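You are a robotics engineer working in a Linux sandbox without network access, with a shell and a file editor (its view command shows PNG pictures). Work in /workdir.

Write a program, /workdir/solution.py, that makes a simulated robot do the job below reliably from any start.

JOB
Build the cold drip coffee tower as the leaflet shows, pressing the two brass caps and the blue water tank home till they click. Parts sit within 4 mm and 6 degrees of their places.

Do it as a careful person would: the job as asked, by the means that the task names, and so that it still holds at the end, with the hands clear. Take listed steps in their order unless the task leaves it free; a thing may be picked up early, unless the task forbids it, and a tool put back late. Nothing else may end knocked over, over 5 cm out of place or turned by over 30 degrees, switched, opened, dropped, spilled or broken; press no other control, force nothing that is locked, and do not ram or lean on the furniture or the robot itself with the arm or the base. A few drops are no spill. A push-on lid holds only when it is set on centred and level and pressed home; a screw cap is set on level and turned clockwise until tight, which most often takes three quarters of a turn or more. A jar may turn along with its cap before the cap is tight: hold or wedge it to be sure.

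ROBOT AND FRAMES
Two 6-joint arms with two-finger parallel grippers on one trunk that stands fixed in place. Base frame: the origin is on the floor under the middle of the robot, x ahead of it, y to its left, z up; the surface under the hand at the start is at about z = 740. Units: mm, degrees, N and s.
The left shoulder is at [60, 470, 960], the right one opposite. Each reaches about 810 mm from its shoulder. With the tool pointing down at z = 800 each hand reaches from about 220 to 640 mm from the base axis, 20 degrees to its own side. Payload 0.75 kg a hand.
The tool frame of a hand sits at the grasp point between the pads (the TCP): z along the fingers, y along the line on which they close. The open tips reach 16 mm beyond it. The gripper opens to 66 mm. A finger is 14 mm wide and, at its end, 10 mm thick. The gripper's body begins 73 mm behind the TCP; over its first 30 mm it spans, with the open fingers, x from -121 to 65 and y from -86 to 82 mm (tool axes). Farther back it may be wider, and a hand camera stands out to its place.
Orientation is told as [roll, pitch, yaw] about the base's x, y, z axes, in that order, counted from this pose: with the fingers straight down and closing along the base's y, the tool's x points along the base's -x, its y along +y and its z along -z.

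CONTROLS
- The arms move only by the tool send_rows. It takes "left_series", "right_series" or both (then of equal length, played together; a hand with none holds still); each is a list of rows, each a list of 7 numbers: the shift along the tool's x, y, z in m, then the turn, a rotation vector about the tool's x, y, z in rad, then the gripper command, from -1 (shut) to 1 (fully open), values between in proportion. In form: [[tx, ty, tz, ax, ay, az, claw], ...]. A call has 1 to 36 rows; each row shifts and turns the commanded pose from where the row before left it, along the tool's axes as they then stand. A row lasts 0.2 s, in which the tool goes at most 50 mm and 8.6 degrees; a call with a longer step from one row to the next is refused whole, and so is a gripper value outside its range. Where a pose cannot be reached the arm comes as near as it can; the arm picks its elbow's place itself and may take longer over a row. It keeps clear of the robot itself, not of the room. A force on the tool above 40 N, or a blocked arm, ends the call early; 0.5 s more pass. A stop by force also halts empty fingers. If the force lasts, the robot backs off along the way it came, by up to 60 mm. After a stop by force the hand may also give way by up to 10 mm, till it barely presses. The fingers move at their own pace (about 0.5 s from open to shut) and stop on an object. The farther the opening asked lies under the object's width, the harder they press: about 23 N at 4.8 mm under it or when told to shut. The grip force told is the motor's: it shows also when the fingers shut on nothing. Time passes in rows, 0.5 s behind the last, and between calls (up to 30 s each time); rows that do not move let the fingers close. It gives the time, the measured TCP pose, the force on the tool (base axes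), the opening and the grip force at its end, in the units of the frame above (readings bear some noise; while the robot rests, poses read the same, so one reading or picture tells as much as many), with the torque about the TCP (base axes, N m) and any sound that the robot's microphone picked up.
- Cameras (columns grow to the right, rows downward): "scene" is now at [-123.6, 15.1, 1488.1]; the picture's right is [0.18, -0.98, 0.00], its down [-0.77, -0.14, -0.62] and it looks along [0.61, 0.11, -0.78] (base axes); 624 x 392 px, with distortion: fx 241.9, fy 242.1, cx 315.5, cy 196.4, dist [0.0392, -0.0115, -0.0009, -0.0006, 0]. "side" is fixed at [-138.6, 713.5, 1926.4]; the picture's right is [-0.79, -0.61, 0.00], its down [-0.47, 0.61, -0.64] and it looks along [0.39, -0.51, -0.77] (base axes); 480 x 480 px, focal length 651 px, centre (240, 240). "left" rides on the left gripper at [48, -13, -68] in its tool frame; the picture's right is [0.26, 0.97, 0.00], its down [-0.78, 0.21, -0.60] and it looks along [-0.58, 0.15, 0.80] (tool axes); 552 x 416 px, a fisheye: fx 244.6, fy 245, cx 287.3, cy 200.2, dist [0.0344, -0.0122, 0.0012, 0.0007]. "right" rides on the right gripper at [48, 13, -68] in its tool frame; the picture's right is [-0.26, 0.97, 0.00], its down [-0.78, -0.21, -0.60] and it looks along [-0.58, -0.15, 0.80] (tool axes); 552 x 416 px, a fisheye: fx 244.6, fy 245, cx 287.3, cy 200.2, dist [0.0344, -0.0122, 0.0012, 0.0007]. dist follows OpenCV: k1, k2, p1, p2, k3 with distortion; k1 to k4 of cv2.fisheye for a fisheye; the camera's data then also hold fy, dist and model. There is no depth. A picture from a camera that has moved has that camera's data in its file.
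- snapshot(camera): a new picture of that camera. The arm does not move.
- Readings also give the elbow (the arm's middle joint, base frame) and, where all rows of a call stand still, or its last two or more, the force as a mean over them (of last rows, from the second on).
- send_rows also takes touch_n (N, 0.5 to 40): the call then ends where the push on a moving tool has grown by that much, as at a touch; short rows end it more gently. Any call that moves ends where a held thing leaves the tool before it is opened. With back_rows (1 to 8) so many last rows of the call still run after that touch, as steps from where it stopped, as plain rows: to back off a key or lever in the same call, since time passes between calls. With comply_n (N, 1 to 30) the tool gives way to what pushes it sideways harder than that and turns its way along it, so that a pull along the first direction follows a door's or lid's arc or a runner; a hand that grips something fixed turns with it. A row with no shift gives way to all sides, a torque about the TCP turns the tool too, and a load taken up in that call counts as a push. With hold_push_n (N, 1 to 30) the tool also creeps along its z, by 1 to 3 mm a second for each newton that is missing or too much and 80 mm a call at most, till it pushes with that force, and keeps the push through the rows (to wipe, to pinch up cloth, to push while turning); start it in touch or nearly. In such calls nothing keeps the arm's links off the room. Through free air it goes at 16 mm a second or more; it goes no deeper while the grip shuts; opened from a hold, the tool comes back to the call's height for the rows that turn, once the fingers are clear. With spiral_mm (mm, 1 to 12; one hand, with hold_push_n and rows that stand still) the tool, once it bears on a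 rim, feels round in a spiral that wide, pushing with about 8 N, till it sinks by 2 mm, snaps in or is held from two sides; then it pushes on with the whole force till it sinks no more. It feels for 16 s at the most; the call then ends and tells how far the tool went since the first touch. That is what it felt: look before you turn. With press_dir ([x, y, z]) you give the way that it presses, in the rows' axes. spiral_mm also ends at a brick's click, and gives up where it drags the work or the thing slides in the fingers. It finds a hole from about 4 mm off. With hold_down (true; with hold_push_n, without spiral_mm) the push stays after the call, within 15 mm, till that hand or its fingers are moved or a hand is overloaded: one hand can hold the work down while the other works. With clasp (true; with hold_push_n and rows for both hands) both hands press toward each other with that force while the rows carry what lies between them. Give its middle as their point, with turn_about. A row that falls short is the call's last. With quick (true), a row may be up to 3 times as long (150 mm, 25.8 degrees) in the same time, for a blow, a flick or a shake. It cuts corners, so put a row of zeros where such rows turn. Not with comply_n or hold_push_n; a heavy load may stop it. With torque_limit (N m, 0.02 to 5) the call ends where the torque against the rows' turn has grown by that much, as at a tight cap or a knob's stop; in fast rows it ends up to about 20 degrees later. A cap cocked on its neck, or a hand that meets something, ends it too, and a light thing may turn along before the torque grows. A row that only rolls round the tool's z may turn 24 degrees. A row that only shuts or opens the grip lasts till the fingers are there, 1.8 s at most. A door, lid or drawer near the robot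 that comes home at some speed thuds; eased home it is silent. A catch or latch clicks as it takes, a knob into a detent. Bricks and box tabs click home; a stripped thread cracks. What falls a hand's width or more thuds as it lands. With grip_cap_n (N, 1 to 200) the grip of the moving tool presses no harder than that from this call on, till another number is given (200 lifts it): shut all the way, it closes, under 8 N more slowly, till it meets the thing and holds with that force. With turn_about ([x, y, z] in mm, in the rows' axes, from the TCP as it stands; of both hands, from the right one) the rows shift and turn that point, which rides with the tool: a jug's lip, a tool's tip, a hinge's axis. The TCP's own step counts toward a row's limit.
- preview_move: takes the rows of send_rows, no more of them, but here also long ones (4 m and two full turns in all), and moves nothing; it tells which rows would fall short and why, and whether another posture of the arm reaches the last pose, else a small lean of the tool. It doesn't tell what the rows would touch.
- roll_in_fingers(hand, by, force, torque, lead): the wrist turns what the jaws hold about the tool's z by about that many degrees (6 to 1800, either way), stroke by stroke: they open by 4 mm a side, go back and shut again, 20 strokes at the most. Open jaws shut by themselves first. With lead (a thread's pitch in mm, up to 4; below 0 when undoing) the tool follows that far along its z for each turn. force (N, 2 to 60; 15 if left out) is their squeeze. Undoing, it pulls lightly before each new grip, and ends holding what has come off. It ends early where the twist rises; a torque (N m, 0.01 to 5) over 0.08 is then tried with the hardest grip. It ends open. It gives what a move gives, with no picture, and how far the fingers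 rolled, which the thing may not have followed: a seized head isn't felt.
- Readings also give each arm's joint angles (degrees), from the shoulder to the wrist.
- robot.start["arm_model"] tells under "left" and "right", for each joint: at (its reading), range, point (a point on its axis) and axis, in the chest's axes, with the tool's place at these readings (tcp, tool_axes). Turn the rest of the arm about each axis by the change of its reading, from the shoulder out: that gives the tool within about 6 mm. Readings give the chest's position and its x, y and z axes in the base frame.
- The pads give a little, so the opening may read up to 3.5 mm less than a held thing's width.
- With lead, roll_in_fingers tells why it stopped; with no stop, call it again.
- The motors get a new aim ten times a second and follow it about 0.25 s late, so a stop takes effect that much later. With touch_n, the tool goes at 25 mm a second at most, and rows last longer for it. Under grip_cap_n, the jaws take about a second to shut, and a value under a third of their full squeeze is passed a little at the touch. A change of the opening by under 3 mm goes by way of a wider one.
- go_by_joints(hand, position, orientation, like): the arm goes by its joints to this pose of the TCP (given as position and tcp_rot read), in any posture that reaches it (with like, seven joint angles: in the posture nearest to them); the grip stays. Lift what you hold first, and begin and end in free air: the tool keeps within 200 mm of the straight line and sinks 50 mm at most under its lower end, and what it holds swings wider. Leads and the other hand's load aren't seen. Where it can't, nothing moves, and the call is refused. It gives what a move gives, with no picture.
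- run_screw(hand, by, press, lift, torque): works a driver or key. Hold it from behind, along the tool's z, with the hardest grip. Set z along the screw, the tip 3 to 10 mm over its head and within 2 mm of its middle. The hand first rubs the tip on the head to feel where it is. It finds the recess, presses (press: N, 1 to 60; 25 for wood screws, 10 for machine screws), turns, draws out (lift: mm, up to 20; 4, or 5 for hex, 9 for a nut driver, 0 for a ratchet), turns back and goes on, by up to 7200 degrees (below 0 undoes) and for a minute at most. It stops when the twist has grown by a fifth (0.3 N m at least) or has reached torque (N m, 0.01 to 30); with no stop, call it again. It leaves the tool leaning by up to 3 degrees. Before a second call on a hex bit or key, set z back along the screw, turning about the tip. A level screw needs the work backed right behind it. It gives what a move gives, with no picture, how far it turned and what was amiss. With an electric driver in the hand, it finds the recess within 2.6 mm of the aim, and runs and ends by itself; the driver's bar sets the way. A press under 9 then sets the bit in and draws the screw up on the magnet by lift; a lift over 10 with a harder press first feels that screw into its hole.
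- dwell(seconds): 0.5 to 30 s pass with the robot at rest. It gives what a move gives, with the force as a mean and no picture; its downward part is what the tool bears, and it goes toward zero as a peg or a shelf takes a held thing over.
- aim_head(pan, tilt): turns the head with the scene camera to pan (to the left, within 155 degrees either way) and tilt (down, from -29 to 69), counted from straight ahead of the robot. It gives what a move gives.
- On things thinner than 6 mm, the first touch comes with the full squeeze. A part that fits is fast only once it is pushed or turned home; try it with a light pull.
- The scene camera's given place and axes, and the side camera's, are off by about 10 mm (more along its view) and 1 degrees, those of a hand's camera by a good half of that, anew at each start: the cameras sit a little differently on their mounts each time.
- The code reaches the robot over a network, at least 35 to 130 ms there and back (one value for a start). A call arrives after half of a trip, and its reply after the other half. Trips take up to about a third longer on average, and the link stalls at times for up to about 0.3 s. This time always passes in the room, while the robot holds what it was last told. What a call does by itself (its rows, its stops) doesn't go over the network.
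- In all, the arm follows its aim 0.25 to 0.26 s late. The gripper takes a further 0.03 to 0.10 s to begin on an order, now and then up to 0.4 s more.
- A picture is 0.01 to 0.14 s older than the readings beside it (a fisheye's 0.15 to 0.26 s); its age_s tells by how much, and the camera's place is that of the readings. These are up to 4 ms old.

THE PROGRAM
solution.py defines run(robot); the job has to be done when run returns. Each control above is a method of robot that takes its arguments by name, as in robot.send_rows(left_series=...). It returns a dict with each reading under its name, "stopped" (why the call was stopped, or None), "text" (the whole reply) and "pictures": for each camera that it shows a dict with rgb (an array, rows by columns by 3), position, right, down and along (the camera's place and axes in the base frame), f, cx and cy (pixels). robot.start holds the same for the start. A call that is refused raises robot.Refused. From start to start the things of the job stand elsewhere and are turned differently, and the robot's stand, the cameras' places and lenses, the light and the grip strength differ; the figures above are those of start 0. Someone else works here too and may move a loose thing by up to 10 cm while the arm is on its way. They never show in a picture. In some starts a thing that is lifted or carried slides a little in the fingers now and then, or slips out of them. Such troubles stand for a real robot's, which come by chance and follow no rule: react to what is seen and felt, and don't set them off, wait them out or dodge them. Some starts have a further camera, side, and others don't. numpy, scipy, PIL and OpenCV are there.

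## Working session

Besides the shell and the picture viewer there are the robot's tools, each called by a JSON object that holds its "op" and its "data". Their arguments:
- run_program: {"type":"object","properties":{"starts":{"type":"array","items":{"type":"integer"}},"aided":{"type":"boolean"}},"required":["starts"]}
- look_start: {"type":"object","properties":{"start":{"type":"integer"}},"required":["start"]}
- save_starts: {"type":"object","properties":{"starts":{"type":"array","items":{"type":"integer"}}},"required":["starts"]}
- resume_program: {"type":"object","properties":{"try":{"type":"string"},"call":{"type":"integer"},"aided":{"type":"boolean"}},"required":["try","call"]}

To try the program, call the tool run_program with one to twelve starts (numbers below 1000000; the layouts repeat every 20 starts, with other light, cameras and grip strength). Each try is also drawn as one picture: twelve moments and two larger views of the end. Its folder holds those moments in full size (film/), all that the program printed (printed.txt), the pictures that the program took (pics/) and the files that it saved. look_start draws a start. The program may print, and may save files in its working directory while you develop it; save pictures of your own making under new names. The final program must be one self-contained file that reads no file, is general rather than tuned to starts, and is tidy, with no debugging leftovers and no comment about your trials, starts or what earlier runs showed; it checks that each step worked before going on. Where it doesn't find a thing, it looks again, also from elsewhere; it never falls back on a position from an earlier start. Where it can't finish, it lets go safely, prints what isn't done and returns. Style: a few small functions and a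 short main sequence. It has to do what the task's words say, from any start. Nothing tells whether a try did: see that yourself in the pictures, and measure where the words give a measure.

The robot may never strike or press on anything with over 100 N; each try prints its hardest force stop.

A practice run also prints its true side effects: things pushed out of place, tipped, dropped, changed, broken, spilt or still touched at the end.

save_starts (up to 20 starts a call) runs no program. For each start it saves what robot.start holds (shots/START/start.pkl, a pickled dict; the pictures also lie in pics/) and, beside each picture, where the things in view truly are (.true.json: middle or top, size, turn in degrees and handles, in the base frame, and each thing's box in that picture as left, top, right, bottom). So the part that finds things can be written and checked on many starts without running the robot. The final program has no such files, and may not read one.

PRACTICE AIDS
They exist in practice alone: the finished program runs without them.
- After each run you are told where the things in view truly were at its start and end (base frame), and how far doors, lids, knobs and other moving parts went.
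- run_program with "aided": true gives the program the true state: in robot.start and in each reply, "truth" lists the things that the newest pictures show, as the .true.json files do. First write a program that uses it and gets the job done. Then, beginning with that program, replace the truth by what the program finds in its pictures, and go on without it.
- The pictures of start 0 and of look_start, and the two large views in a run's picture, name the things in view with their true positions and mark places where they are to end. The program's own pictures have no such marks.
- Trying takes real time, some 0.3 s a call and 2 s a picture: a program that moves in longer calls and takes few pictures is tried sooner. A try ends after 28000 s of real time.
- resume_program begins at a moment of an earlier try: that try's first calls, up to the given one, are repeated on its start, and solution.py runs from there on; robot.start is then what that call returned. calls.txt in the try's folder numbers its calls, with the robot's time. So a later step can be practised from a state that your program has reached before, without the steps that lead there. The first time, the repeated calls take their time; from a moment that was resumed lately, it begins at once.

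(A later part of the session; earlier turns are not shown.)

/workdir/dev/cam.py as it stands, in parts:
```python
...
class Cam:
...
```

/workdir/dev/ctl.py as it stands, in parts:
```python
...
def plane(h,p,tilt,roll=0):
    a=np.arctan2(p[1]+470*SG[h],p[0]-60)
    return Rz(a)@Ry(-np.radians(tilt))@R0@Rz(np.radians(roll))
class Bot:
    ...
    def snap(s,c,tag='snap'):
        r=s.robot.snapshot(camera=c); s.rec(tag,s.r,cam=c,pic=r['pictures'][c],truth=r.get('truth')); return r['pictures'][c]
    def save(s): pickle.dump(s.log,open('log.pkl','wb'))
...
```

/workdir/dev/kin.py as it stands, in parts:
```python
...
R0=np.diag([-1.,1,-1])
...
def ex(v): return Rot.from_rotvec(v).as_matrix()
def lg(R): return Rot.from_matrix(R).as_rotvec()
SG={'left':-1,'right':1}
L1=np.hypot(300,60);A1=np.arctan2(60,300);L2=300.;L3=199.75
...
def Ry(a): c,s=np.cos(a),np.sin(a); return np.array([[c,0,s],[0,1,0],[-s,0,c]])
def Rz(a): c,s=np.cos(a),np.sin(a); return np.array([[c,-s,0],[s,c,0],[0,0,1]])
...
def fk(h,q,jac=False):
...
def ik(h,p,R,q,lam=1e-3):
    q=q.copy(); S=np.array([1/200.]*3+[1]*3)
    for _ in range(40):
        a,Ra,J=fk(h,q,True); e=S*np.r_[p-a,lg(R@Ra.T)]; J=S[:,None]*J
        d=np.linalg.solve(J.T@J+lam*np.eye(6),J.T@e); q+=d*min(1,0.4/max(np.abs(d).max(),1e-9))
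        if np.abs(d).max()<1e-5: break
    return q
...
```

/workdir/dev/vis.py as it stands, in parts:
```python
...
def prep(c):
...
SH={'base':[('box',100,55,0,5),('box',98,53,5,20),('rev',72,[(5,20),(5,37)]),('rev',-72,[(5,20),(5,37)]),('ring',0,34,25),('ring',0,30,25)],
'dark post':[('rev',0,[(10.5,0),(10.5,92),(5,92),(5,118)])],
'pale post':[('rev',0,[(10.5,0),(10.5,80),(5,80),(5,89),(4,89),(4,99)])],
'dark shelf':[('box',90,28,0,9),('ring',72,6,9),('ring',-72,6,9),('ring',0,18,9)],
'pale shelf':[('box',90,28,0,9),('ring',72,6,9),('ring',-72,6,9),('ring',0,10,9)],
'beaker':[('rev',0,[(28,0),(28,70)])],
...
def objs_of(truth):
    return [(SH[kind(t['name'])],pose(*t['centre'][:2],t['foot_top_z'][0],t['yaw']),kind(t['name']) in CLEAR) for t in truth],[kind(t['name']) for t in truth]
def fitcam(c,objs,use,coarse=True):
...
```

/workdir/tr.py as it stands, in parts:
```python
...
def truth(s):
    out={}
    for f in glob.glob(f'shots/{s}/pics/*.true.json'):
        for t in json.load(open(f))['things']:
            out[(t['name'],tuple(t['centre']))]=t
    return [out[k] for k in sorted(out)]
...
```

View /workdir/v/a.png

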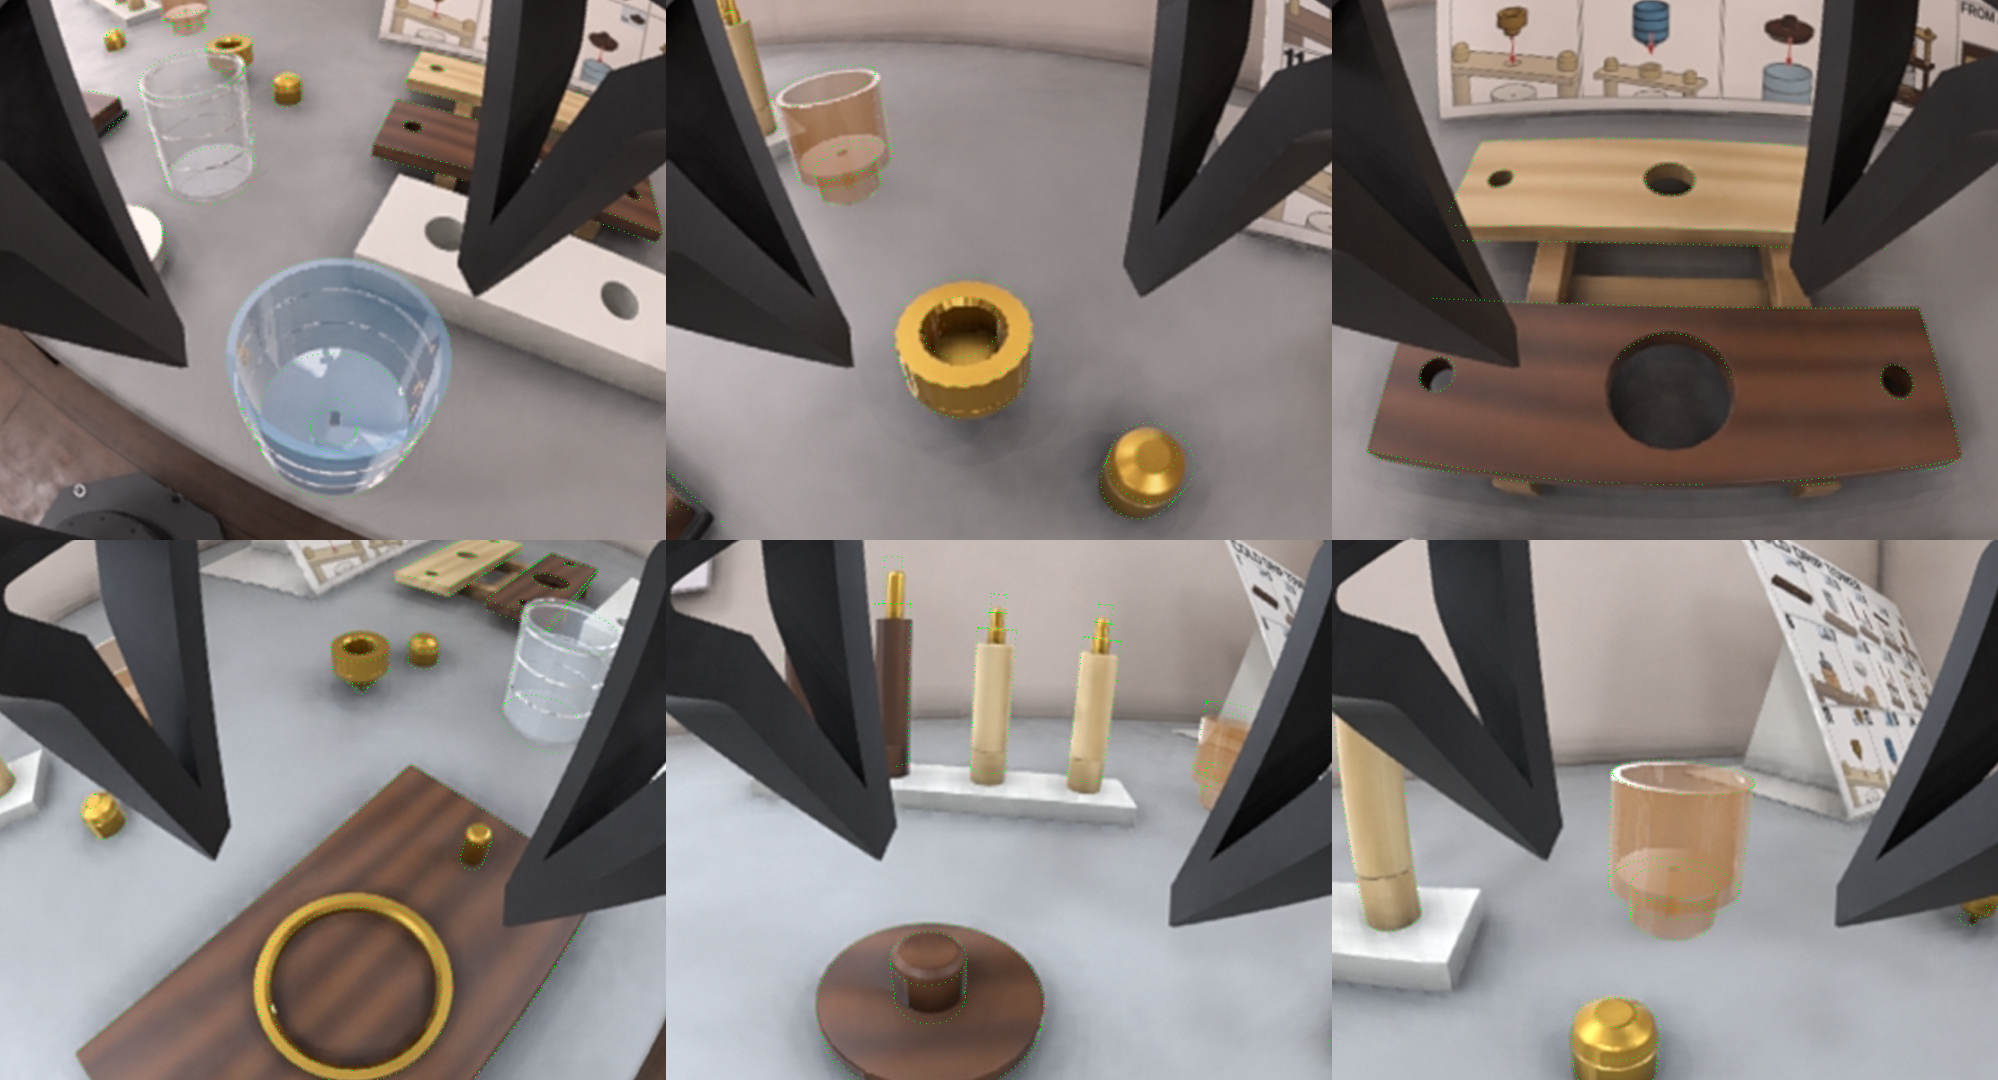

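```bash
cd /workdir; cat > dev/t2.py <<'E'
import sys; sys.path.insert(0,'/workdir/dev'); sys.path.insert(0,'/workdir')
from vis import *; from mont import *; from tr import truth
cv2.setNumThreads(1)
objs,names=objs_of(truth(1))
def load(l):
    c=prep(Cam(l['pic'])); dark=(c.rgb.max(2)<105)&(c.rgb[...,0].astype(int)-c.rgb[...,2]<10)
    c.ok&=~cv2.dilate(cv2.morphologyEx(dark.astype(np.uint8),cv2.MORPH_OPEN,np.ones((9,9))),np.ones((7,7))).astype(bool)
    return c
if __name__=='__main__':
  for run in sys.argv[1:]:
    L=pickle.load(open(f'runs/{run}/log.pkl','rb')); out=[]
    for k,l in enumerate(L):
        if l['tag']!='cal': continue
        c=load(l)
        try: r=fitcam(c,objs,range(len(objs)))
        except Exception as e: continue
        out.append(dict(k=k,h=l['cam'],q=l['q'][l['cam']],qprev=L[k-2]['q'][l['cam']],p=c.p,R=c.R,score=r[0],n=r[1],H=r[2],p0=l['pic']['position'],R0=Cam(l['pic']).R))
    pickle.dump(out,open(f'v/cal_{run}.pkl','wb'))
E
export OMP_NUM_THREADS=1; (python3 dev/t2.py 007_start1 & python3 dev/t2.py 007_start21 007_start41; wait); cat > dev/t3.py <<'E'
import sys; sys.path.insert(0,'/workdir/dev')
from kin import *; import pickle
from scipy.optimize import least_squares
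np.set_printoptions(suppress=True,linewidth=200,precision=2)
def grav(q):
    a=q[1]+A1; f=q[1]+q[2]-np.pi/2
    p,R,J=fk('right',q,True); t=J[2]/200   # tcp lever
    return np.array([np.sin(a),np.cos(f),-(R[:,2]@[np.cos(q[0]),np.sin(q[0]),0])]),t
for run in ['007_start1','007_start21','007_start41']:
  D0=pickle.load(open(f'v/cal_{run}.pkl','rb'))
  for h in SG:
    D=[d for d in D0 if d['h']==h and d['score']>0.33]
    pc=np.mean([fk(h,d['q'])[1].T@(d['p0']-fk(h,d['q'])[0]) for d in D],0); Rc=Rot.from_matrix([fk(h,d['q'])[1].T@d['R0'] for d in D]).mean().as_matrix()
    def err(x,mode):
        o=[]
        for d in D:
            q=d['q']; g,t=grav(q); dq=x[:6].copy()
            if mode>=1: dq[1:5]+=-x[12:16]*t[1:5]
            if mode>=2: dq+=x[16:22]*np.sign(q-d['qprev'])
            p,R=fk(h,q+np.radians(dq)); p=p+R@(pc+x[6:9]); R=R@Rc@ex(np.radians(x[9:12]))
            o.append(np.r_[d['p']-p,np.degrees(lg(d['R']@R.T))])
        return np.array(o)
    print(run,h,len(D),'raw',err(np.zeros(22),0).std(0),pc)
    for mode in (0,1,2):
        r=least_squares(lambda x:np.r_[(err(x,mode)/[1,1,1,.25,.25,.25]).ravel(),x[:6]/3,x[6:9]/5,x[9:12]/.5,x[12:]/2],np.zeros(22),loss='soft_l1')
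        e=err(r.x,mode); print('  ',mode,1.48*np.median(np.abs(e),0),'|',r.x[:6],r.x[6:9],r.x[9:12],r.x[12:16] if mode else '',r.x[16:] if mode>1 else '')
E
python3 dev/t3.py
```

```text
007_start1 left 28 raw [3.98 4.06 3.48 1.34 0.71 1.12] [ 47.72 -13.73 -67.77]
   0 [2.79 3.35 2.06 0.41 0.26 0.36] | [-2.12 -0.18  0.02  4.88 -1.52  1.36] [ 3.    1.31 -2.87] [ 0.28 -0.11 -0.06]  
   1 [2.73 3.29 2.23 0.29 0.24 0.41] | [-2.12 -0.28 -0.27  4.75 -1.4   1.43] [ 3.01  1.43 -1.77] [ 0.19 -0.03  0.  ] [0.02 0.1  1.53 0.8 ] 
   2 [1.87 2.42 2.03 0.34 0.29 0.37] | [-2.21  0.71 -0.08  4.86 -1.87  1.25] [ 4.51  1.58 -4.67] [ 0.29 -0.1  -0.06] [-0.31  0.01  1.4   0.87] [-0.25 -0.05 -0.35  0.02 -0.11 -0.18]
007_start1 right 28 raw [3.36 3.02 2.35 0.66 0.74 0.69] [ 48.27  13.02 -68.18]
   0 [2.93 2.49 2.   0.42 0.38 0.32] | [ 1.01 -0.47  0.41 -2.03 -1.45  0.11] [ 1.78  6.24 -2.24] [0.42 0.22 0.12]  
   1 [2.93 2.32 2.1  0.25 0.34 0.36] | [ 1.04 -0.67  1.36 -2.11 -1.41  0.16] [ 2.14  6.26 -1.28] [0.25 0.28 0.16] [ 0.08 -0.73  0.5   1.79] 
   2 [2.03 2.54 1.73 0.29 0.3  0.25] | [ 1.12 -0.69  1.73 -2.13 -1.77  0.26] [ 3.32  6.29 -3.24] [0.37 0.29 0.17] [ 0.19 -1.01  0.56  2.12] [-0.19 -0.21 -0.19  0.01 -0.07 -0.32]
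007_start21 left 26 raw [3.19 3.49 2.56 1.29 0.91 1.04] [ 48.49 -11.75 -67.73]
   0 [2.2  3.18 1.47 0.31 0.26 0.29] | [-1.9  -0.14  0.08  4.65 -1.8   1.77] [-2.82 -0.66  7.88] [0.85 0.55 0.46]  
   1 [2.38 2.98 1.31 0.28 0.34 0.34] | [-1.94 -0.07 -0.29  4.58 -1.67  1.76] [-2.93 -0.18  8.29] [0.75 0.6  0.48] [-0.03  0.18  1.1   0.2 ] 
   2 [2.34 2.51 1.27 0.31 0.29 0.23] | [-2.03  0.67 -0.68  4.59 -1.74  1.65] [-1.78  0.23  6.93] [0.73 0.59 0.45] [-0.27  0.39  1.1  -0.26] [-0.16 -0.02 -0.21 -0.07 -0.13 -0.15]
007_start21 right 28 raw [2.18 2.86 2.68 0.59 0.47 0.7 ] [ 46.9   12.81 -67.64]
   0 [2.16 2.44 1.37 0.29 0.3  0.28] | [ 1.2  -0.23  0.21 -2.14 -1.4   0.63] [3.23 4.89 4.86] [-0.52  0.1   0.07]  
   1 [1.94 2.28 1.86 0.2  0.24 0.28] | [ 1.22 -0.82  1.34 -2.21 -1.46  0.67] [3.26 4.87 5.83] [-0.57  0.17  0.12] [ 0.2  -0.73  0.44  1.43] 
   2 [1.38 1.7  1.69 0.16 0.21 0.32] | [ 1.27 -0.71  1.42 -2.21 -1.61  0.68] [4.16 4.8  4.94] [-0.48  0.18  0.12] [ 0.23 -0.84  0.56  1.51] [-0.13 -0.19 -0.21  0.02 -0.12 -0.2 ]
007_start41 left 28 raw [3.35 5.03 3.87 1.18 0.63 1.09] [ 46.86 -13.29 -67.49]
   0 [2.56 3.42 1.86 0.35 0.27 0.33] | [-2.21 -0.12  0.21  4.74 -1.82  1.38] [ 0.58  5.92 -2.22] [0.19 0.46 0.29]  
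   1 [2.3  3.63 1.85 0.3  0.26 0.35] | [-2.21 -0.3   0.53  4.69 -1.79  1.4 ] [ 0.54  5.94 -1.51] [0.15 0.49 0.31] [ 0.05 -0.25  1.03  0.83] 
   2 [1.72 1.71 1.45 0.28 0.28 0.26] | [-2.23  0.65  0.64  4.72 -2.15  1.34] [ 1.47  5.69 -3.19] [0.2  0.44 0.29] [-0.31 -0.29  1.28  1.21] [-0.2  -0.01 -0.27  0.09  0.02 -0.13]
007_start41 right 28 raw [1.73 1.99 2.02 0.68 0.44 0.65] [ 48.36  12.23 -68.19]
   0 [1.64 1.67 2.   0.29 0.29 0.25] | [ 1.14 -0.32  0.34 -2.13 -1.53  0.83] [2.42 3.15 0.17] [ 0.48 -0.02 -0.01]  
   1 [1.75 1.72 1.6  0.22 0.22 0.28] | [ 1.17 -0.74  1.33 -2.17 -1.6   0.87] [2.54 3.03 0.95] [0.41 0.01 0.02] [ 0.16 -0.66  0.24  1.35] 
   2 [1.01 1.32 1.07 0.24 0.26 0.22] | [ 1.2  -0.72  1.37 -2.15 -1.75  0.88] [ 3.49  3.06 -0.13] [0.49 0.   0.01] [ 0.22 -0.76  0.32  1.39] [-0.13 -0.16 -0.15 -0.   -0.09 -0.19]
```

```bash
cd /workdir
cat > solution.py <<'E'
import sys; sys.path.insert(0,'/workdir/dev')
from ctl import *
D={'left':np.radians([-2.1,-.2,0,4.8,-1.6,1.4]),'right':np.radians([1.1,-.4,.3,-2.1,-1.5,.5])}
def run(robot):
    b=Bot(robot)
    def go(h,p,tilt,az=None,snap=True,g=1):
        p=np.array(p,float); R=plane(h,p,tilt) if az is None else Rz(np.radians(az))@Ry(-np.radians(tilt))@R0
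        q=ik(h,p,R,b.q[h]+D[h]); b.go(h,*fk(h,q-D[h]),g)
        if snap: b.snap(h,'cal')
    def side(h,xy,z,tilt=42,back=5,top=880):
        a=np.arctan2(xy[1]+470*SG[h],xy[0]-60); p=np.array(xy)-back*np.array([np.cos(a),np.sin(a)])
        go(h,[*p,top],tilt,snap=False); go(h,[*p,z+35],tilt); go(h,[*p,z],tilt); go(h,[*p,top],tilt,snap=False)
    try:
        go('left',[400,450,1050],10,snap=False)
        h='right'
        side(h,[428,-264],790,42,45); side(h,[533,-222],772,42,0); side(h,[295,-181],770,45,15); side(h,[264,-69],772,45,15)
        side(h,[400,-77],795,40,0)
        go(h,[400,-400,1050],0,snap=False)
        h='left'
        side(h,[437,328],772,45,10); side(h,[616,188],772,45,25); 
        go(h,[400,330,950],30,snap=False); side(h,[283,196],790,42,45,950)
        go(h,[340,100,950],20); go(h,[360,80,900],30); go(h,[360,180,905],30)
    finally:
        b.save()
E
```

```text
(no output)
```

{"op": "run_program", "data": {"starts": [9], "aided": true}}

```text
start 9: the program crashed; ended at 20 s after 15 calls; force stops 0; side effects: none; picture: runs/008_start9/film.png
truly, at the start (base frame, mm): coffee tower base middle [473.0, -77.0, 759.0], turned -179.0 degrees; dark tower post middle [384.0, 205.0, 811.0], turned -89.0 degrees; pale tower post middle [387.0, 89.0, 802.0], turned -89.0 degrees; dark tower post middle [386.0, 147.0, 811.0], turned -89.0 degrees; pale tower post middle [389.0, 31.0, 802.0], turned -89.0 degrees; dark tower shelf middle [457.0, -480.0, 758.0], turned -97.0 degrees; pale tower shelf middle [546.0, -490.0, 758.0], turned -97.0 degrees; small glass beaker middle [283.0, 196.0, 775.0], turned 116.0 degrees; amber coffee funnel middle [306.0, 54.0, 770.0], turned -128.0 degrees; steel filter disc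 middle [437.0, 328.0, 754.0], turned -37.0 degrees; white drip dish middle [616.0, 188.0, 748.0], turned -97.0 degrees; brass drip nozzle middle [533.0, -222.0, 757.0], turned 171.0 degrees; wooden tank lid middle [264.0, -69.0, 753.0], turned 73.0 degrees; brass post cap middle [295.0, -181.0, 750.0], turned 147.0 degrees; brass post cap middle [402.0, -335.0, 750.0], turned 92.0 degrees; blue water tank middle [428.0, -264.0, 776.0], turned -16.0 degrees
truly, at the end (base frame, mm): coffee tower base middle [473.0, -77.0, 759.0], turned -179.0 degrees; dark tower post middle [384.0, 205.0, 811.0], turned -89.0 degrees; pale tower post middle [387.0, 89.0, 802.0], turned -89.0 degrees; dark tower post middle [386.0, 147.0, 811.0], turned -89.0 degrees; pale tower post middle [389.0, 31.0, 802.0], turned -89.0 degrees; dark tower shelf middle [457.0, -480.0, 758.0], turned -97.0 degrees; pale tower shelf middle [546.0, -490.0, 758.0], turned -97.0 degrees; small glass beaker middle [283.0, 196.0, 775.0], turned 116.0 degrees; amber coffee funnel middle [306.0, 54.0, 770.0], turned -128.0 degrees; steel filter disc middle [437.0, 328.0, 754.0], turned -37.0 degrees; white drip dish middle [616.0, 188.0, 748.0], turned -97.0 degrees; brass drip nozzle middle [533.0, -222.0, 757.0], turned 171.0 degrees; wooden tank lid middle [264.0, -69.0, 753.0], turned 73.0 degrees; brass post cap middle [295.0, -181.0, 750.0], turned 147.0 degrees; brass post cap middle [402.0, -335.0, 750.0], turned 92.0 degrees; blue water tank middle [428.0, -264.0, 776.0], turned -16.0 degrees
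Traceback (most recent call last):
  File "solution.py", line 16, in run
    side(h,[428,-264],790,42,45); side(h,[533,-222],772,42,0); side(h,[295,-181],770,45,15); side(h,[264,-69],772,45,15)
                                                               ~~~~^^^^^^^^^^^^^^^^^^^^^^^^
  File "solution.py", line 12, in side
    go(h,[*p,top],tilt,snap=False); go(h,[*p,z+35],tilt); go(h,[*p,z],tilt); go(h,[*p,top],tilt,snap=False)
                                    ~~^^^^^^^^^^^^^^^^^^
  File "solution.py", line 8, in go
    q=ik(h,p,R,b.q[h]+D[h]); b.go(h,*fk(h,q-D[h]),g)
                             ~~~~^^^^^^^^^^^^^^^^^^^
  File "/workdir/dev/ctl.py", line 34, in go
    r=s.robot.send_rows(**{h+'_series':s.rows(h,qs,s.g[h])},**kw)
Refused: row 1 steps farther than a row can; nothing moved
```

```bash
cd /workdir; cat > dev/t4.py <<'E'
import sys; sys.path.insert(0,'/workdir/dev')
from kin import *; import pickle
np.set_printoptions(suppress=True,linewidth=200,precision=2)
def load(h,q):
    S=np.array([60,-470.*SG[h],960]); p,R,J=fk(h,q,True); W=p-R[:,2]*L3; u=np.array([np.cos(q[0]),np.sin(q[0]),0])
    e=L1*np.sin(q[1]+A1); w=(W-S)@u; t=(p-R[:,2]*100-S)@u
    ts=(0.8*e/2+0.8*(e+w)/2+1.0*t)/1000; te=(0.8*(w-e)/2+1.0*(t-e))/1000
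    return np.array([0,ts,te,-J[2,3]/2000,-J[2,4]/2000,0])
for run in ['007_start1','007_start21','007_start41','005_start41','008_start9']:
  L=[l for l in pickle.load(open(f'runs/{run}/log.pkl','rb')) if l['tag'] in('go','start')]
  for h in SG:
    print(run,h,end=' ')
    for j in range(6):
        X=[];Y=[]
        for a,b in zip(L,L[1:]):
            if b['h']!=h or abs(b['q'][h][4])<0.3: continue
            p0,Ra=fk(h,a['q'][h]); p,R=b['aim']; n=b['n']
            qp=ik(h,p+(p0-p)/n,R@ex(lg(R.T@Ra)/n),b['qaim']); d=np.degrees(b['qaim']-qp)[j]
            if abs(d)<0.4: continue
            t=load(h,b['q'][h])[j]; s=np.sign(d); X.append([1,s]+([t-0.7,s*(t-.7)] if j==1 else [])); Y.append(np.degrees(b['qc'][h]-b['q'][h])[j])
        if len(Y)<6: continue
        X=np.array(X);Y=np.array(Y); c=np.linalg.lstsq(X,Y,rcond=None)[0]; print(c,'%.2f'%(Y-X@c).std(),end=' | ')
    print()
E
python3 dev/t4.py
```

```text
007_start1 left [-0.04  0.18] 0.16 | [-0.84  1.34 -2.3   1.54] 0.23 | [0.19 0.49] 0.41 | [0.04 0.15] 0.27 | [-0.28  0.34] 0.23 | [-0.1   0.27] 0.26 | 
007_start1 right [0.11 0.08] 0.23 | [-0.3   0.96 -1.67  0.32] 0.33 | [-0.01  0.34] 0.71 | [-0.27  0.04] 0.33 | [-0.01  0.31] 0.43 | [0.18 0.27] 0.30 | 
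007_start21 left [-0.08  0.12] 0.23 | [-0.32  1.11 -0.76  0.69] 0.22 | [-0.08  0.56] 0.34 | [0.22 0.07] 0.51 | [0.04 0.29] 0.29 | [-0.29  0.23] 0.50 | 
007_start21 right [-0.01  0.08] 0.21 | [-0.19  1.04 -1.51  0.64] 0.21 | [-0.11  0.46] 0.40 | [0.12 0.01] 0.39 | [-0.09  0.41] 0.29 | [-0.17  0.19] 0.45 | 
007_start41 left [0.29 0.32] 0.29 | [-1.37  1.27 -1.46  1.23] 0.34 | [-0.5   0.67] 0.37 | [-1.42  0.33] 0.52 | [0.11 0.34] 0.23 | [0.6  0.33] 0.48 | 
007_start41 right [-0.09  0.08] 0.17 | [-0.1   1.05 -2.01  0.27] 0.26 | [-0.31  0.42] 0.56 | [ 0.23 -0.12] 0.50 | [0.12 0.4 ] 0.34 | [-0.26  0.12] 0.48 | 
005_start41 left [0.05 0.09] 0.21 | [-1.49  1.4  -4.41  0.84] 0.34 | [0.74 0.35] 1.07 | [-1.    0.27] 0.95 | 
005_start41 right [-0.01  0.08] 0.12 | [-0.26  1.03 -0.65  1.02] 0.18 | [-0.35  0.66] 0.32 | [0.11 0.38] 0.35 | 
008_start9 left 
008_start9 right 
```

```bash
cd /workdir; sed -n 2,5p runs/005_start41/printed.txt | cut -c1-600; cat > solution.py <<'E'
import sys; sys.path.insert(0,'/workdir/dev')
from ctl import *
def run(robot):
    b=Bot(robot); h='left'
    def show(tag,r):
        print(tag,r['t'],r[h+'_position'],r[h+'_tcp_rot'],r[h+'_force'],r[h+'_opening'],r[h+'_grip_force'],r['stopped'],[k for k in r if k not in robot.start])
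    show('start',robot.start)
    print(robot.preview_move(left_series=[[0,0,0.0,0,0,0,1],[0,0,0.6,0,0,0,1]]))
    r=robot.send_rows(left_series=[[0,0,0,0,0,0,1]]*2); show('still',r)
    for p in ([420,400,950],[420,400,950],[420,400,900],[420,400,902],[420,400,830]):
        r=robot.go_by_joints(hand=h,position=p,orientation=[0,0,0]); show('joints',r)
    print(r['text'][:200])
    r=robot.send_rows(left_series=[[0,0,0,0,0,0,-1]]*2); show('still',r)
    r=robot.send_rows(left_series=[[0,0,0.005,0,0,0,-1]]*20,touch_n=3); show('touch',r); print(r['text'][:300])
    r=robot.send_rows(left_series=[[0,0,0,0,0,0,-1]]*2); show('still',r)
    for i in range(6): r=robot.send_rows(left_series=[[0,0,0.003,0,0,0,-1]]); show('push',r)
    for i in range(9): r=robot.send_rows(left_series=[[0,0,-0.005,0,0,0,-1]]); show('up',r)
    r=robot.send_rows(left_series=[[0,0,0,0,0,0,-1]]*10,hold_push_n=8); show('hold',r); print(r['text'][:300])
    r=robot.send_rows(left_series=[[0,0,0,0,0,0,-1]]*2); show('still',r)
    for i in range(7): r=robot.send_rows(left_series=[[0,0,-0.005,0,0,0,-1]]); show('up',r)
    r=robot.send_rows(left_series=[[0,0,0,0,0,0,-1]]*10,hold_push_n=8,spiral_mm=4); show('spiral',r); print(r['text'][:400])
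    r=robot.send_rows(left_series=[[0,0,0,0,0,0,-1]]*2); show('still',r)
    for i in range(5): r=robot.send_rows(left_series=[[0,0,-0.007,0,0,0,-1]]); show('up',r)
E
```

```text
{'name': 'coffee tower base', 'centre': [369.0, 48.0, 759.0], 'size': [200.0, 110.0, 38.0], 'yaw': -89.0, 'tilt': 0, 'foot_top_z': [740.0, 778.0]}
every row is in reach
left [ 400.  450. 1050.] 10 [-0.6  0.9 -4.7] [ 0.5  -0.39 -0.43 -1.12  0.1   0.82]
right [ 287. -288.  930.] 0 [-0.6 -0.3  1.2] [ 0.25  0.54 -0.33 -0.45  0.29  0.33]
```

{"op": "run_program", "data": {"starts": [41], "aided": true}}

```text
start 41: the program ran to its end; ended at 47 s after 41 calls; force stops 0; side effects: none; picture: runs/009_start41/film.png
truly, at the start (base frame, mm): coffee tower base middle [369.0, 48.0, 759.0], turned -89.0 degrees; dark tower post middle [684.0, 284.0, 811.0], turned -115.0 degrees; pale tower post middle [635.0, 179.0, 802.0], turned -115.0 degrees; dark tower post middle [660.0, 232.0, 811.0], turned -115.0 degrees; pale tower post middle [611.0, 127.0, 802.0], turned -115.0 degrees; dark tower shelf middle [472.0, -329.0, 758.0], turned -85.0 degrees; pale tower shelf middle [561.0, -321.0, 758.0], turned -85.0 degrees; small glass beaker middle [395.0, -154.0, 775.0], turned -90.0 degrees; amber coffee funnel middle [586.0, 22.0, 770.0], turned 172.0 degrees; steel filter disc middle [379.0, 245.0, 754.0], turned -4.0 degrees; white drip dish middle [314.0, -152.0, 748.0], turned -92.0 degrees; brass drip nozzle middle [502.0, -97.0, 757.0], turned 140.0 degrees; wooden tank lid middle [482.0, 254.0, 753.0], turned 80.0 degrees; brass post cap middle [530.0, 79.0, 750.0], turned 172.0 degrees; brass post cap middle [493.0, -153.0, 750.0], turned 77.0 degrees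; blue water tank middle [287.0, -288.0, 776.0], turned -41.0 degrees
truly, at the end (base frame, mm): coffee tower base middle [369.0, 48.0, 759.0], turned -89.0 degrees; dark tower post middle [684.0, 284.0, 811.0], turned -115.0 degrees; pale tower post middle [635.0, 179.0, 802.0], turned -115.0 degrees; dark tower post middle [660.0, 232.0, 811.0], turned -115.0 degrees; pale tower post middle [611.0, 127.0, 802.0], turned -115.0 degrees; dark tower shelf middle [472.0, -329.0, 758.0], turned -85.0 degrees; pale tower shelf middle [561.0, -321.0, 758.0], turned -85.0 degrees; small glass beaker middle [395.0, -154.0, 775.0], turned -90.0 degrees; amber coffee funnel middle [586.0, 22.0, 770.0], turned 172.0 degrees; steel filter disc middle [379.0, 245.0, 754.0], turned -4.0 degrees; white drip dish middle [314.0, -152.0, 748.0], turned -92.0 degrees; brass drip nozzle middle [502.0, -97.0, 757.0], turned 140.0 degrees; wooden tank lid middle [482.0, 254.0, 753.0], turned 80.0 degrees; brass post cap middle [530.0, 79.0, 750.0], turned 172.0 degrees; brass post cap middle [493.0, -153.0, 750.0], turned 77.0 degrees; blue water tank middle [287.0, -288.0, 776.0], turned -41.0 degrees
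7]
left_elbow: [206.2, 440.
still 24.8 [419.5, 400.3, 825.9] [0.0, 0.2, -0.2] [1.9, -0.4, 4.2] 0.0 25.7 None ['left_mean force', 'right_mean force', "left joints allow a turn about the tool's z of"]
up 25.6 [417.9, 400.6, 825.7] [0.1, 0.7, -0.2] [-0.8, 0.5, -0.7] 0.0 26.3 None ["left joints allow a turn about the tool's z of"]
up 26.3 [414.6, 401.2, 825.7] [0.3, 1.7, -0.2] [-3.7, 1.2, -4.0] 0.0 25.9 None ["left joints allow a turn about the tool's z of"]
up 27.1 [413.7, 401.5, 826.9] [0.4, 2.2, -0.2] [-1.7, 0.4, -5.4] 0.0 26.0 None ["left joints allow a turn about the tool's z of"]
up 27.8 [414.3, 401.3, 829.9] [0.5, 2.5, -0.1] [-0.6, -0.3, -6.3] 0.0 25.7 None ["left joints allow a turn about the tool's z of"]
up 28.6 [413.4, 401.5, 835.9] [0.5, 2.5, -0.1] [-0.2, 0.2, -6.0] 0.0 25.5 None ["left joints allow a turn about the tool's z of"]
up 29.4 [414.3, 401.7, 839.9] [0.5, 2.5, -0.1] [-0.2, 0.8, -6.8] 0.0 25.9 None ["left joints allow a turn about the tool's z of"]
up 30.1 [414.1, 401.4, 845.2] [0.5, 2.6, -0.2] [0.4, 0.6, -7.1] 0.0 26.0 None ["left joints allow a turn about the tool's z of"]
spiral 42.7 [420.2, 399.3, 779.7] [0.0, 0.4, -0.2] [-0.5, 0.2, 2.3] 0.0 26.1 None ['left_mean force', 'right_mean force', "left joints allow a turn about the tool's z of"]
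t: 42.7
left_position: [420.2, 399.3, 779.7]
left_tcp_rot: [0.0, 0.4, -0.2]
left_force: [-0.5, 0.2, 2.3]
left_mean force: [0.52, -0.03, 3.2]
left_moment: [0.0, 0.21, -0.03]
left_opening: 0.0
left_grip_force: 26.1
left_joint angles: [11.1, 24.0, 0.0, 116.1, 0.2, 40.3, 10.7]
left_elbow: [233.0, 437.5, 1210.0]
right_position: [327.9, -132.5, 1026.8]
right_tcp_rot: [-0.6, 0.3, 0.1]
right_force: [0.1, 
still 43.6 [420.1, 399.4, 779.6] [0.0, 0.5, -0.2] [-0.9, 0.2, 2.9] 0.0 26.1 None ['left_mean force', 'right_mean force', "left joints allow a turn about the tool's z of"]
up 44.4 [417.9, 399.8, 779.7] [0.1, 1.1, -0.2] [1.6, 0.0, -2.1] 0.0 25.5 None ["left joints allow a turn about the tool's z of"]
up 45.2 [414.0, 400.4, 780.4] [0.3, 2.2, -0.2] [2.6, -0.6, -6.0] 0.0 26.1 None ["left joints allow a turn about the tool's z of"]
up 45.9 [413.0, 401.0, 786.2] [0.4, 2.4, -0.2] [0.3, 0.8, -6.2] 0.0 26.2 None ["left joints allow a turn about the tool's z of"]
up 46.7 [412.5, 400.9, 792.9] [0.4, 2.4, -0.2] [0.5, 0.4, -7.0] 0.0 25.7 None ["left joints allow a turn about the tool's z of"]
up 47.5 [412.5, 400.9, 800.1] [0.4, 2.5, -0.2] [-1.0, 0.7, -6.0] 0.0 26.3 None ["left joints allow a turn about the tool's z of"]
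```

```bash
cd /workdir; cut -c1-330 runs/009_start41/printed.txt | grep -v '^left_\|^right_'
```

```text
start 0.0 [309.3, 735.6, 1054.5] [-1.6, 1.5, 0.0] [-0.1, 0.0, 0.9] 66.1 0.1 None []
{'stopped': None, 'text': 'left hand would fall short: row 2 (row 2: joint 2 at its end (1 is at the shoulder); short by 52.0 mm and 0.0 degrees; no clear posture reaches the last pose from here)', 'left hand would fall short': 'row 2 (row 2: joint 2 at its end (1 is at the shoulder); short by 52.0 mm and 0.0 degrees; no clear p
still 1.1 [309.4, 735.4, 1054.5] [-1.6, 1.5, 0.0] [0.8, -0.5, 1.0] 66.1 0.1 None ['left_mean force', 'right_mean force', "left joints allow a turn about the tool's z of"]
joints 2.9 [419.5, 401.2, 950.3] [0.0, 0.3, 0.0] [1.9, -0.8, 3.4] 66.1 0.0 None []
joints 3.7 [419.4, 400.9, 949.8] [0.0, 0.3, 0.0] [0.7, 1.1, 5.2] 66.1 0.2 None []
joints 4.6 [419.6, 400.4, 901.5] [0.0, 0.3, 0.0] [2.1, 0.2, 4.6] 66.1 0.0 None []
joints 5.4 [419.4, 400.4, 899.6] [0.0, 0.3, 0.0] [-2.4, 0.6, 0.7] 66.1 0.2 None []
joints 6.4 [420.3, 399.7, 831.4] [0.0, 0.3, -0.1] [2.2, -0.5, 3.6] 66.1 0.0 None []
t: 6.4
still 7.8 [419.0, 400.2, 828.5] [0.0, 0.4, -0.1] [-2.0, 0.3, 1.2] 0.0 25.7 None ['left_mean force', 'right_mean force', "left joints allow a turn about the tool's z of"]
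touch 8.9 [418.5, 400.4, 823.6] [0.2, 0.7, -0.1] [4.8, -0.6, -3.6] 0.0 25.7 stopped in row 3 (left hand): the force on the tool changed by as much as was asked; the commanded pose now lies on the row's line, as far along as the tool got ["left joints allow a turn about the tool's z of", 'stopped in row 3 (left hand)']
t: 8.9
still 9.8 [415.6, 401.2, 823.6] [0.3, 1.5, -0.2] [1.2, -0.5, -1.3] 0.0 25.7 None ['left_mean force', 'right_mean force', "left joints allow a turn about the tool's z of"]
push 10.6 [416.2, 401.0, 823.6] [0.3, 1.4, -0.2] [2.2, -1.0, 0.1] 0.0 25.5 None ["left joints allow a turn about the tool's z of"]
push 11.3 [417.9, 400.6, 823.6] [0.2, 0.9, -0.2] [3.9, -0.5, 1.4] 0.0 26.2 None ["left joints allow a turn about the tool's z of"]
push 12.1 [419.2, 400.1, 822.9] [0.0, 0.3, -0.2] [1.9, -1.0, 4.0] 0.0 26.0 None ["left joints allow a turn about the tool's z of"]
push 12.9 [419.5, 400.0, 820.4] [0.0, 0.2, -0.2] [1.9, 0.1, 4.1] 0.0 25.1 None ["left joints allow a turn about the tool's z of"]
push 13.6 [418.7, 400.3, 817.1] [0.0, 0.2, -0.2] [1.7, 0.0, 4.5] 0.0 25.5 None ["left joints allow a turn about the tool's z of"]
push 14.4 [419.0, 400.3, 814.2] [0.0, 0.3, -0.2] [1.2, -0.1, 4.1] 0.0 25.6 None ["left joints allow a turn about the tool's z of"]
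up 15.2 [417.7, 400.5, 814.3] [0.1, 0.6, -0.2] [-0.2, -1.3, -0.3] 0.0 25.6 None ["left joints allow a turn about the tool's z of"]
up 16.0 [414.4, 401.3, 814.0] [0.3, 1.6, -0.2] [-1.7, 0.0, -3.9] 0.0 26.0 None ["left joints allow a turn about the tool's z of"]
up 16.7 [411.5, 401.8, 814.3] [0.4, 2.4, -0.2] [0.6, 0.0, -6.6] 0.0 25.8 None ["left joints allow a turn about the tool's z of"]
up 17.5 [411.8, 401.9, 818.3] [0.5, 2.5, -0.2] [-0.7, -0.3, -5.3] 0.0 26.1 None ["left joints allow a turn about the tool's z of"]
up 18.2 [411.6, 402.0, 824.1] [0.5, 2.5, -0.2] [-0.7, 0.5, -7.0] 0.0 25.9 None ["left joints allow a turn about the tool's z of"]
up 19.0 [411.8, 402.2, 828.2] [0.5, 2.5, -0.1] [-1.1, 0.5, -6.3] 0.0 25.3 None ["left joints allow a turn about the tool's z of"]
up 19.8 [411.7, 402.0, 833.9] [0.5, 2.5, -0.1] [0.9, 0.5, -6.6] 0.0 25.9 None ["left joints allow a turn about the tool's z of"]
up 20.5 [412.5, 402.0, 838.7] [0.5, 2.5, -0.1] [0.1, 0.2, -6.6] 0.0 25.8 None ["left joints allow a turn about the tool's z of"]
up 21.3 [412.4, 402.1, 843.6] [0.5, 2.5, -0.1] [0.1, 0.6, -6.5] 0.0 25.4 None ["left joints allow a turn about the tool's z of"]
hold 23.9 [419.7, 400.3, 826.2] [0.0, 0.2, -0.2] [0.7, -0.2, 4.8] 0.0 26.2 None ['left_mean force', 'right_mean force', "left joints allow a turn about the tool's z of"]
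t: 23.9
still 24.8 [419.5, 400.3, 825.9] [0.0, 0.2, -0.2] [1.9, -0.4, 4.2] 0.0 25.7 None ['left_mean force', 'right_mean force', "left joints allow a turn about the tool's z of"]
up 25.6 [417.9, 400.6, 825.7] [0.1, 0.7, -0.2] [-0.8, 0.5, -0.7] 0.0 26.3 None ["left joints allow a turn about the tool's z of"]
up 26.3 [414.6, 401.2, 825.7] [0.3, 1.7, -0.2] [-3.7, 1.2, -4.0] 0.0 25.9 None ["left joints allow a turn about the tool's z of"]
up 27.1 [413.7, 401.5, 826.9] [0.4, 2.2, -0.2] [-1.7, 0.4, -5.4] 0.0 26.0 None ["left joints allow a turn about the tool's z of"]
up 27.8 [414.3, 401.3, 829.9] [0.5, 2.5, -0.1] [-0.6, -0.3, -6.3] 0.0 25.7 None ["left joints allow a turn about the tool's z of"]
up 28.6 [413.4, 401.5, 835.9] [0.5, 2.5, -0.1] [-0.2, 0.2, -6.0] 0.0 25.5 None ["left joints allow a turn about the tool's z of"]
up 29.4 [414.3, 401.7, 839.9] [0.5, 2.5, -0.1] [-0.2, 0.8, -6.8] 0.0 25.9 None ["left joints allow a turn about the tool's z of"]
up 30.1 [414.1, 401.4, 845.2] [0.5, 2.6, -0.2] [0.4, 0.6, -7.1] 0.0 26.0 None ["left joints allow a turn about the tool's z of"]
spiral 42.7 [420.2, 399.3, 779.7] [0.0, 0.4, -0.2] [-0.5, 0.2, 2.3] 0.0 26.1 None ['left_mean force', 'right_mean force', "left joints allow a turn about the tool's z of"]
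t: 42.7
still 43.6 [420.1, 399.4, 779.6] [0.0, 0.5, -0.2] [-0.9, 0.2, 2.9] 0.0 26.1 None ['left_mean force', 'right_mean force', "left joints allow a turn about the tool's z of"]
up 44.4 [417.9, 399.8, 779.7] [0.1, 1.1, -0.2] [1.6, 0.0, -2.1] 0.0 25.5 None ["left joints allow a turn about the tool's z of"]
up 45.2 [414.0, 400.4, 780.4] [0.3, 2.2, -0.2] [2.6, -0.6, -6.0] 0.0 26.1 None ["left joints allow a turn about the tool's z of"]
up 45.9 [413.0, 401.0, 786.2] [0.4, 2.4, -0.2] [0.3, 0.8, -6.2] 0.0 26.2 None ["left joints allow a turn about the tool's z of"]
up 46.7 [412.5, 400.9, 792.9] [0.4, 2.4, -0.2] [0.5, 0.4, -7.0] 0.0 25.7 None ["left joints allow a turn about the tool's z of"]
up 47.5 [412.5, 400.9, 800.1] [0.4, 2.5, -0.2] [-1.0, 0.7, -6.0] 0.0 26.3 None ["left joints allow a turn about the tool's z of"]
```

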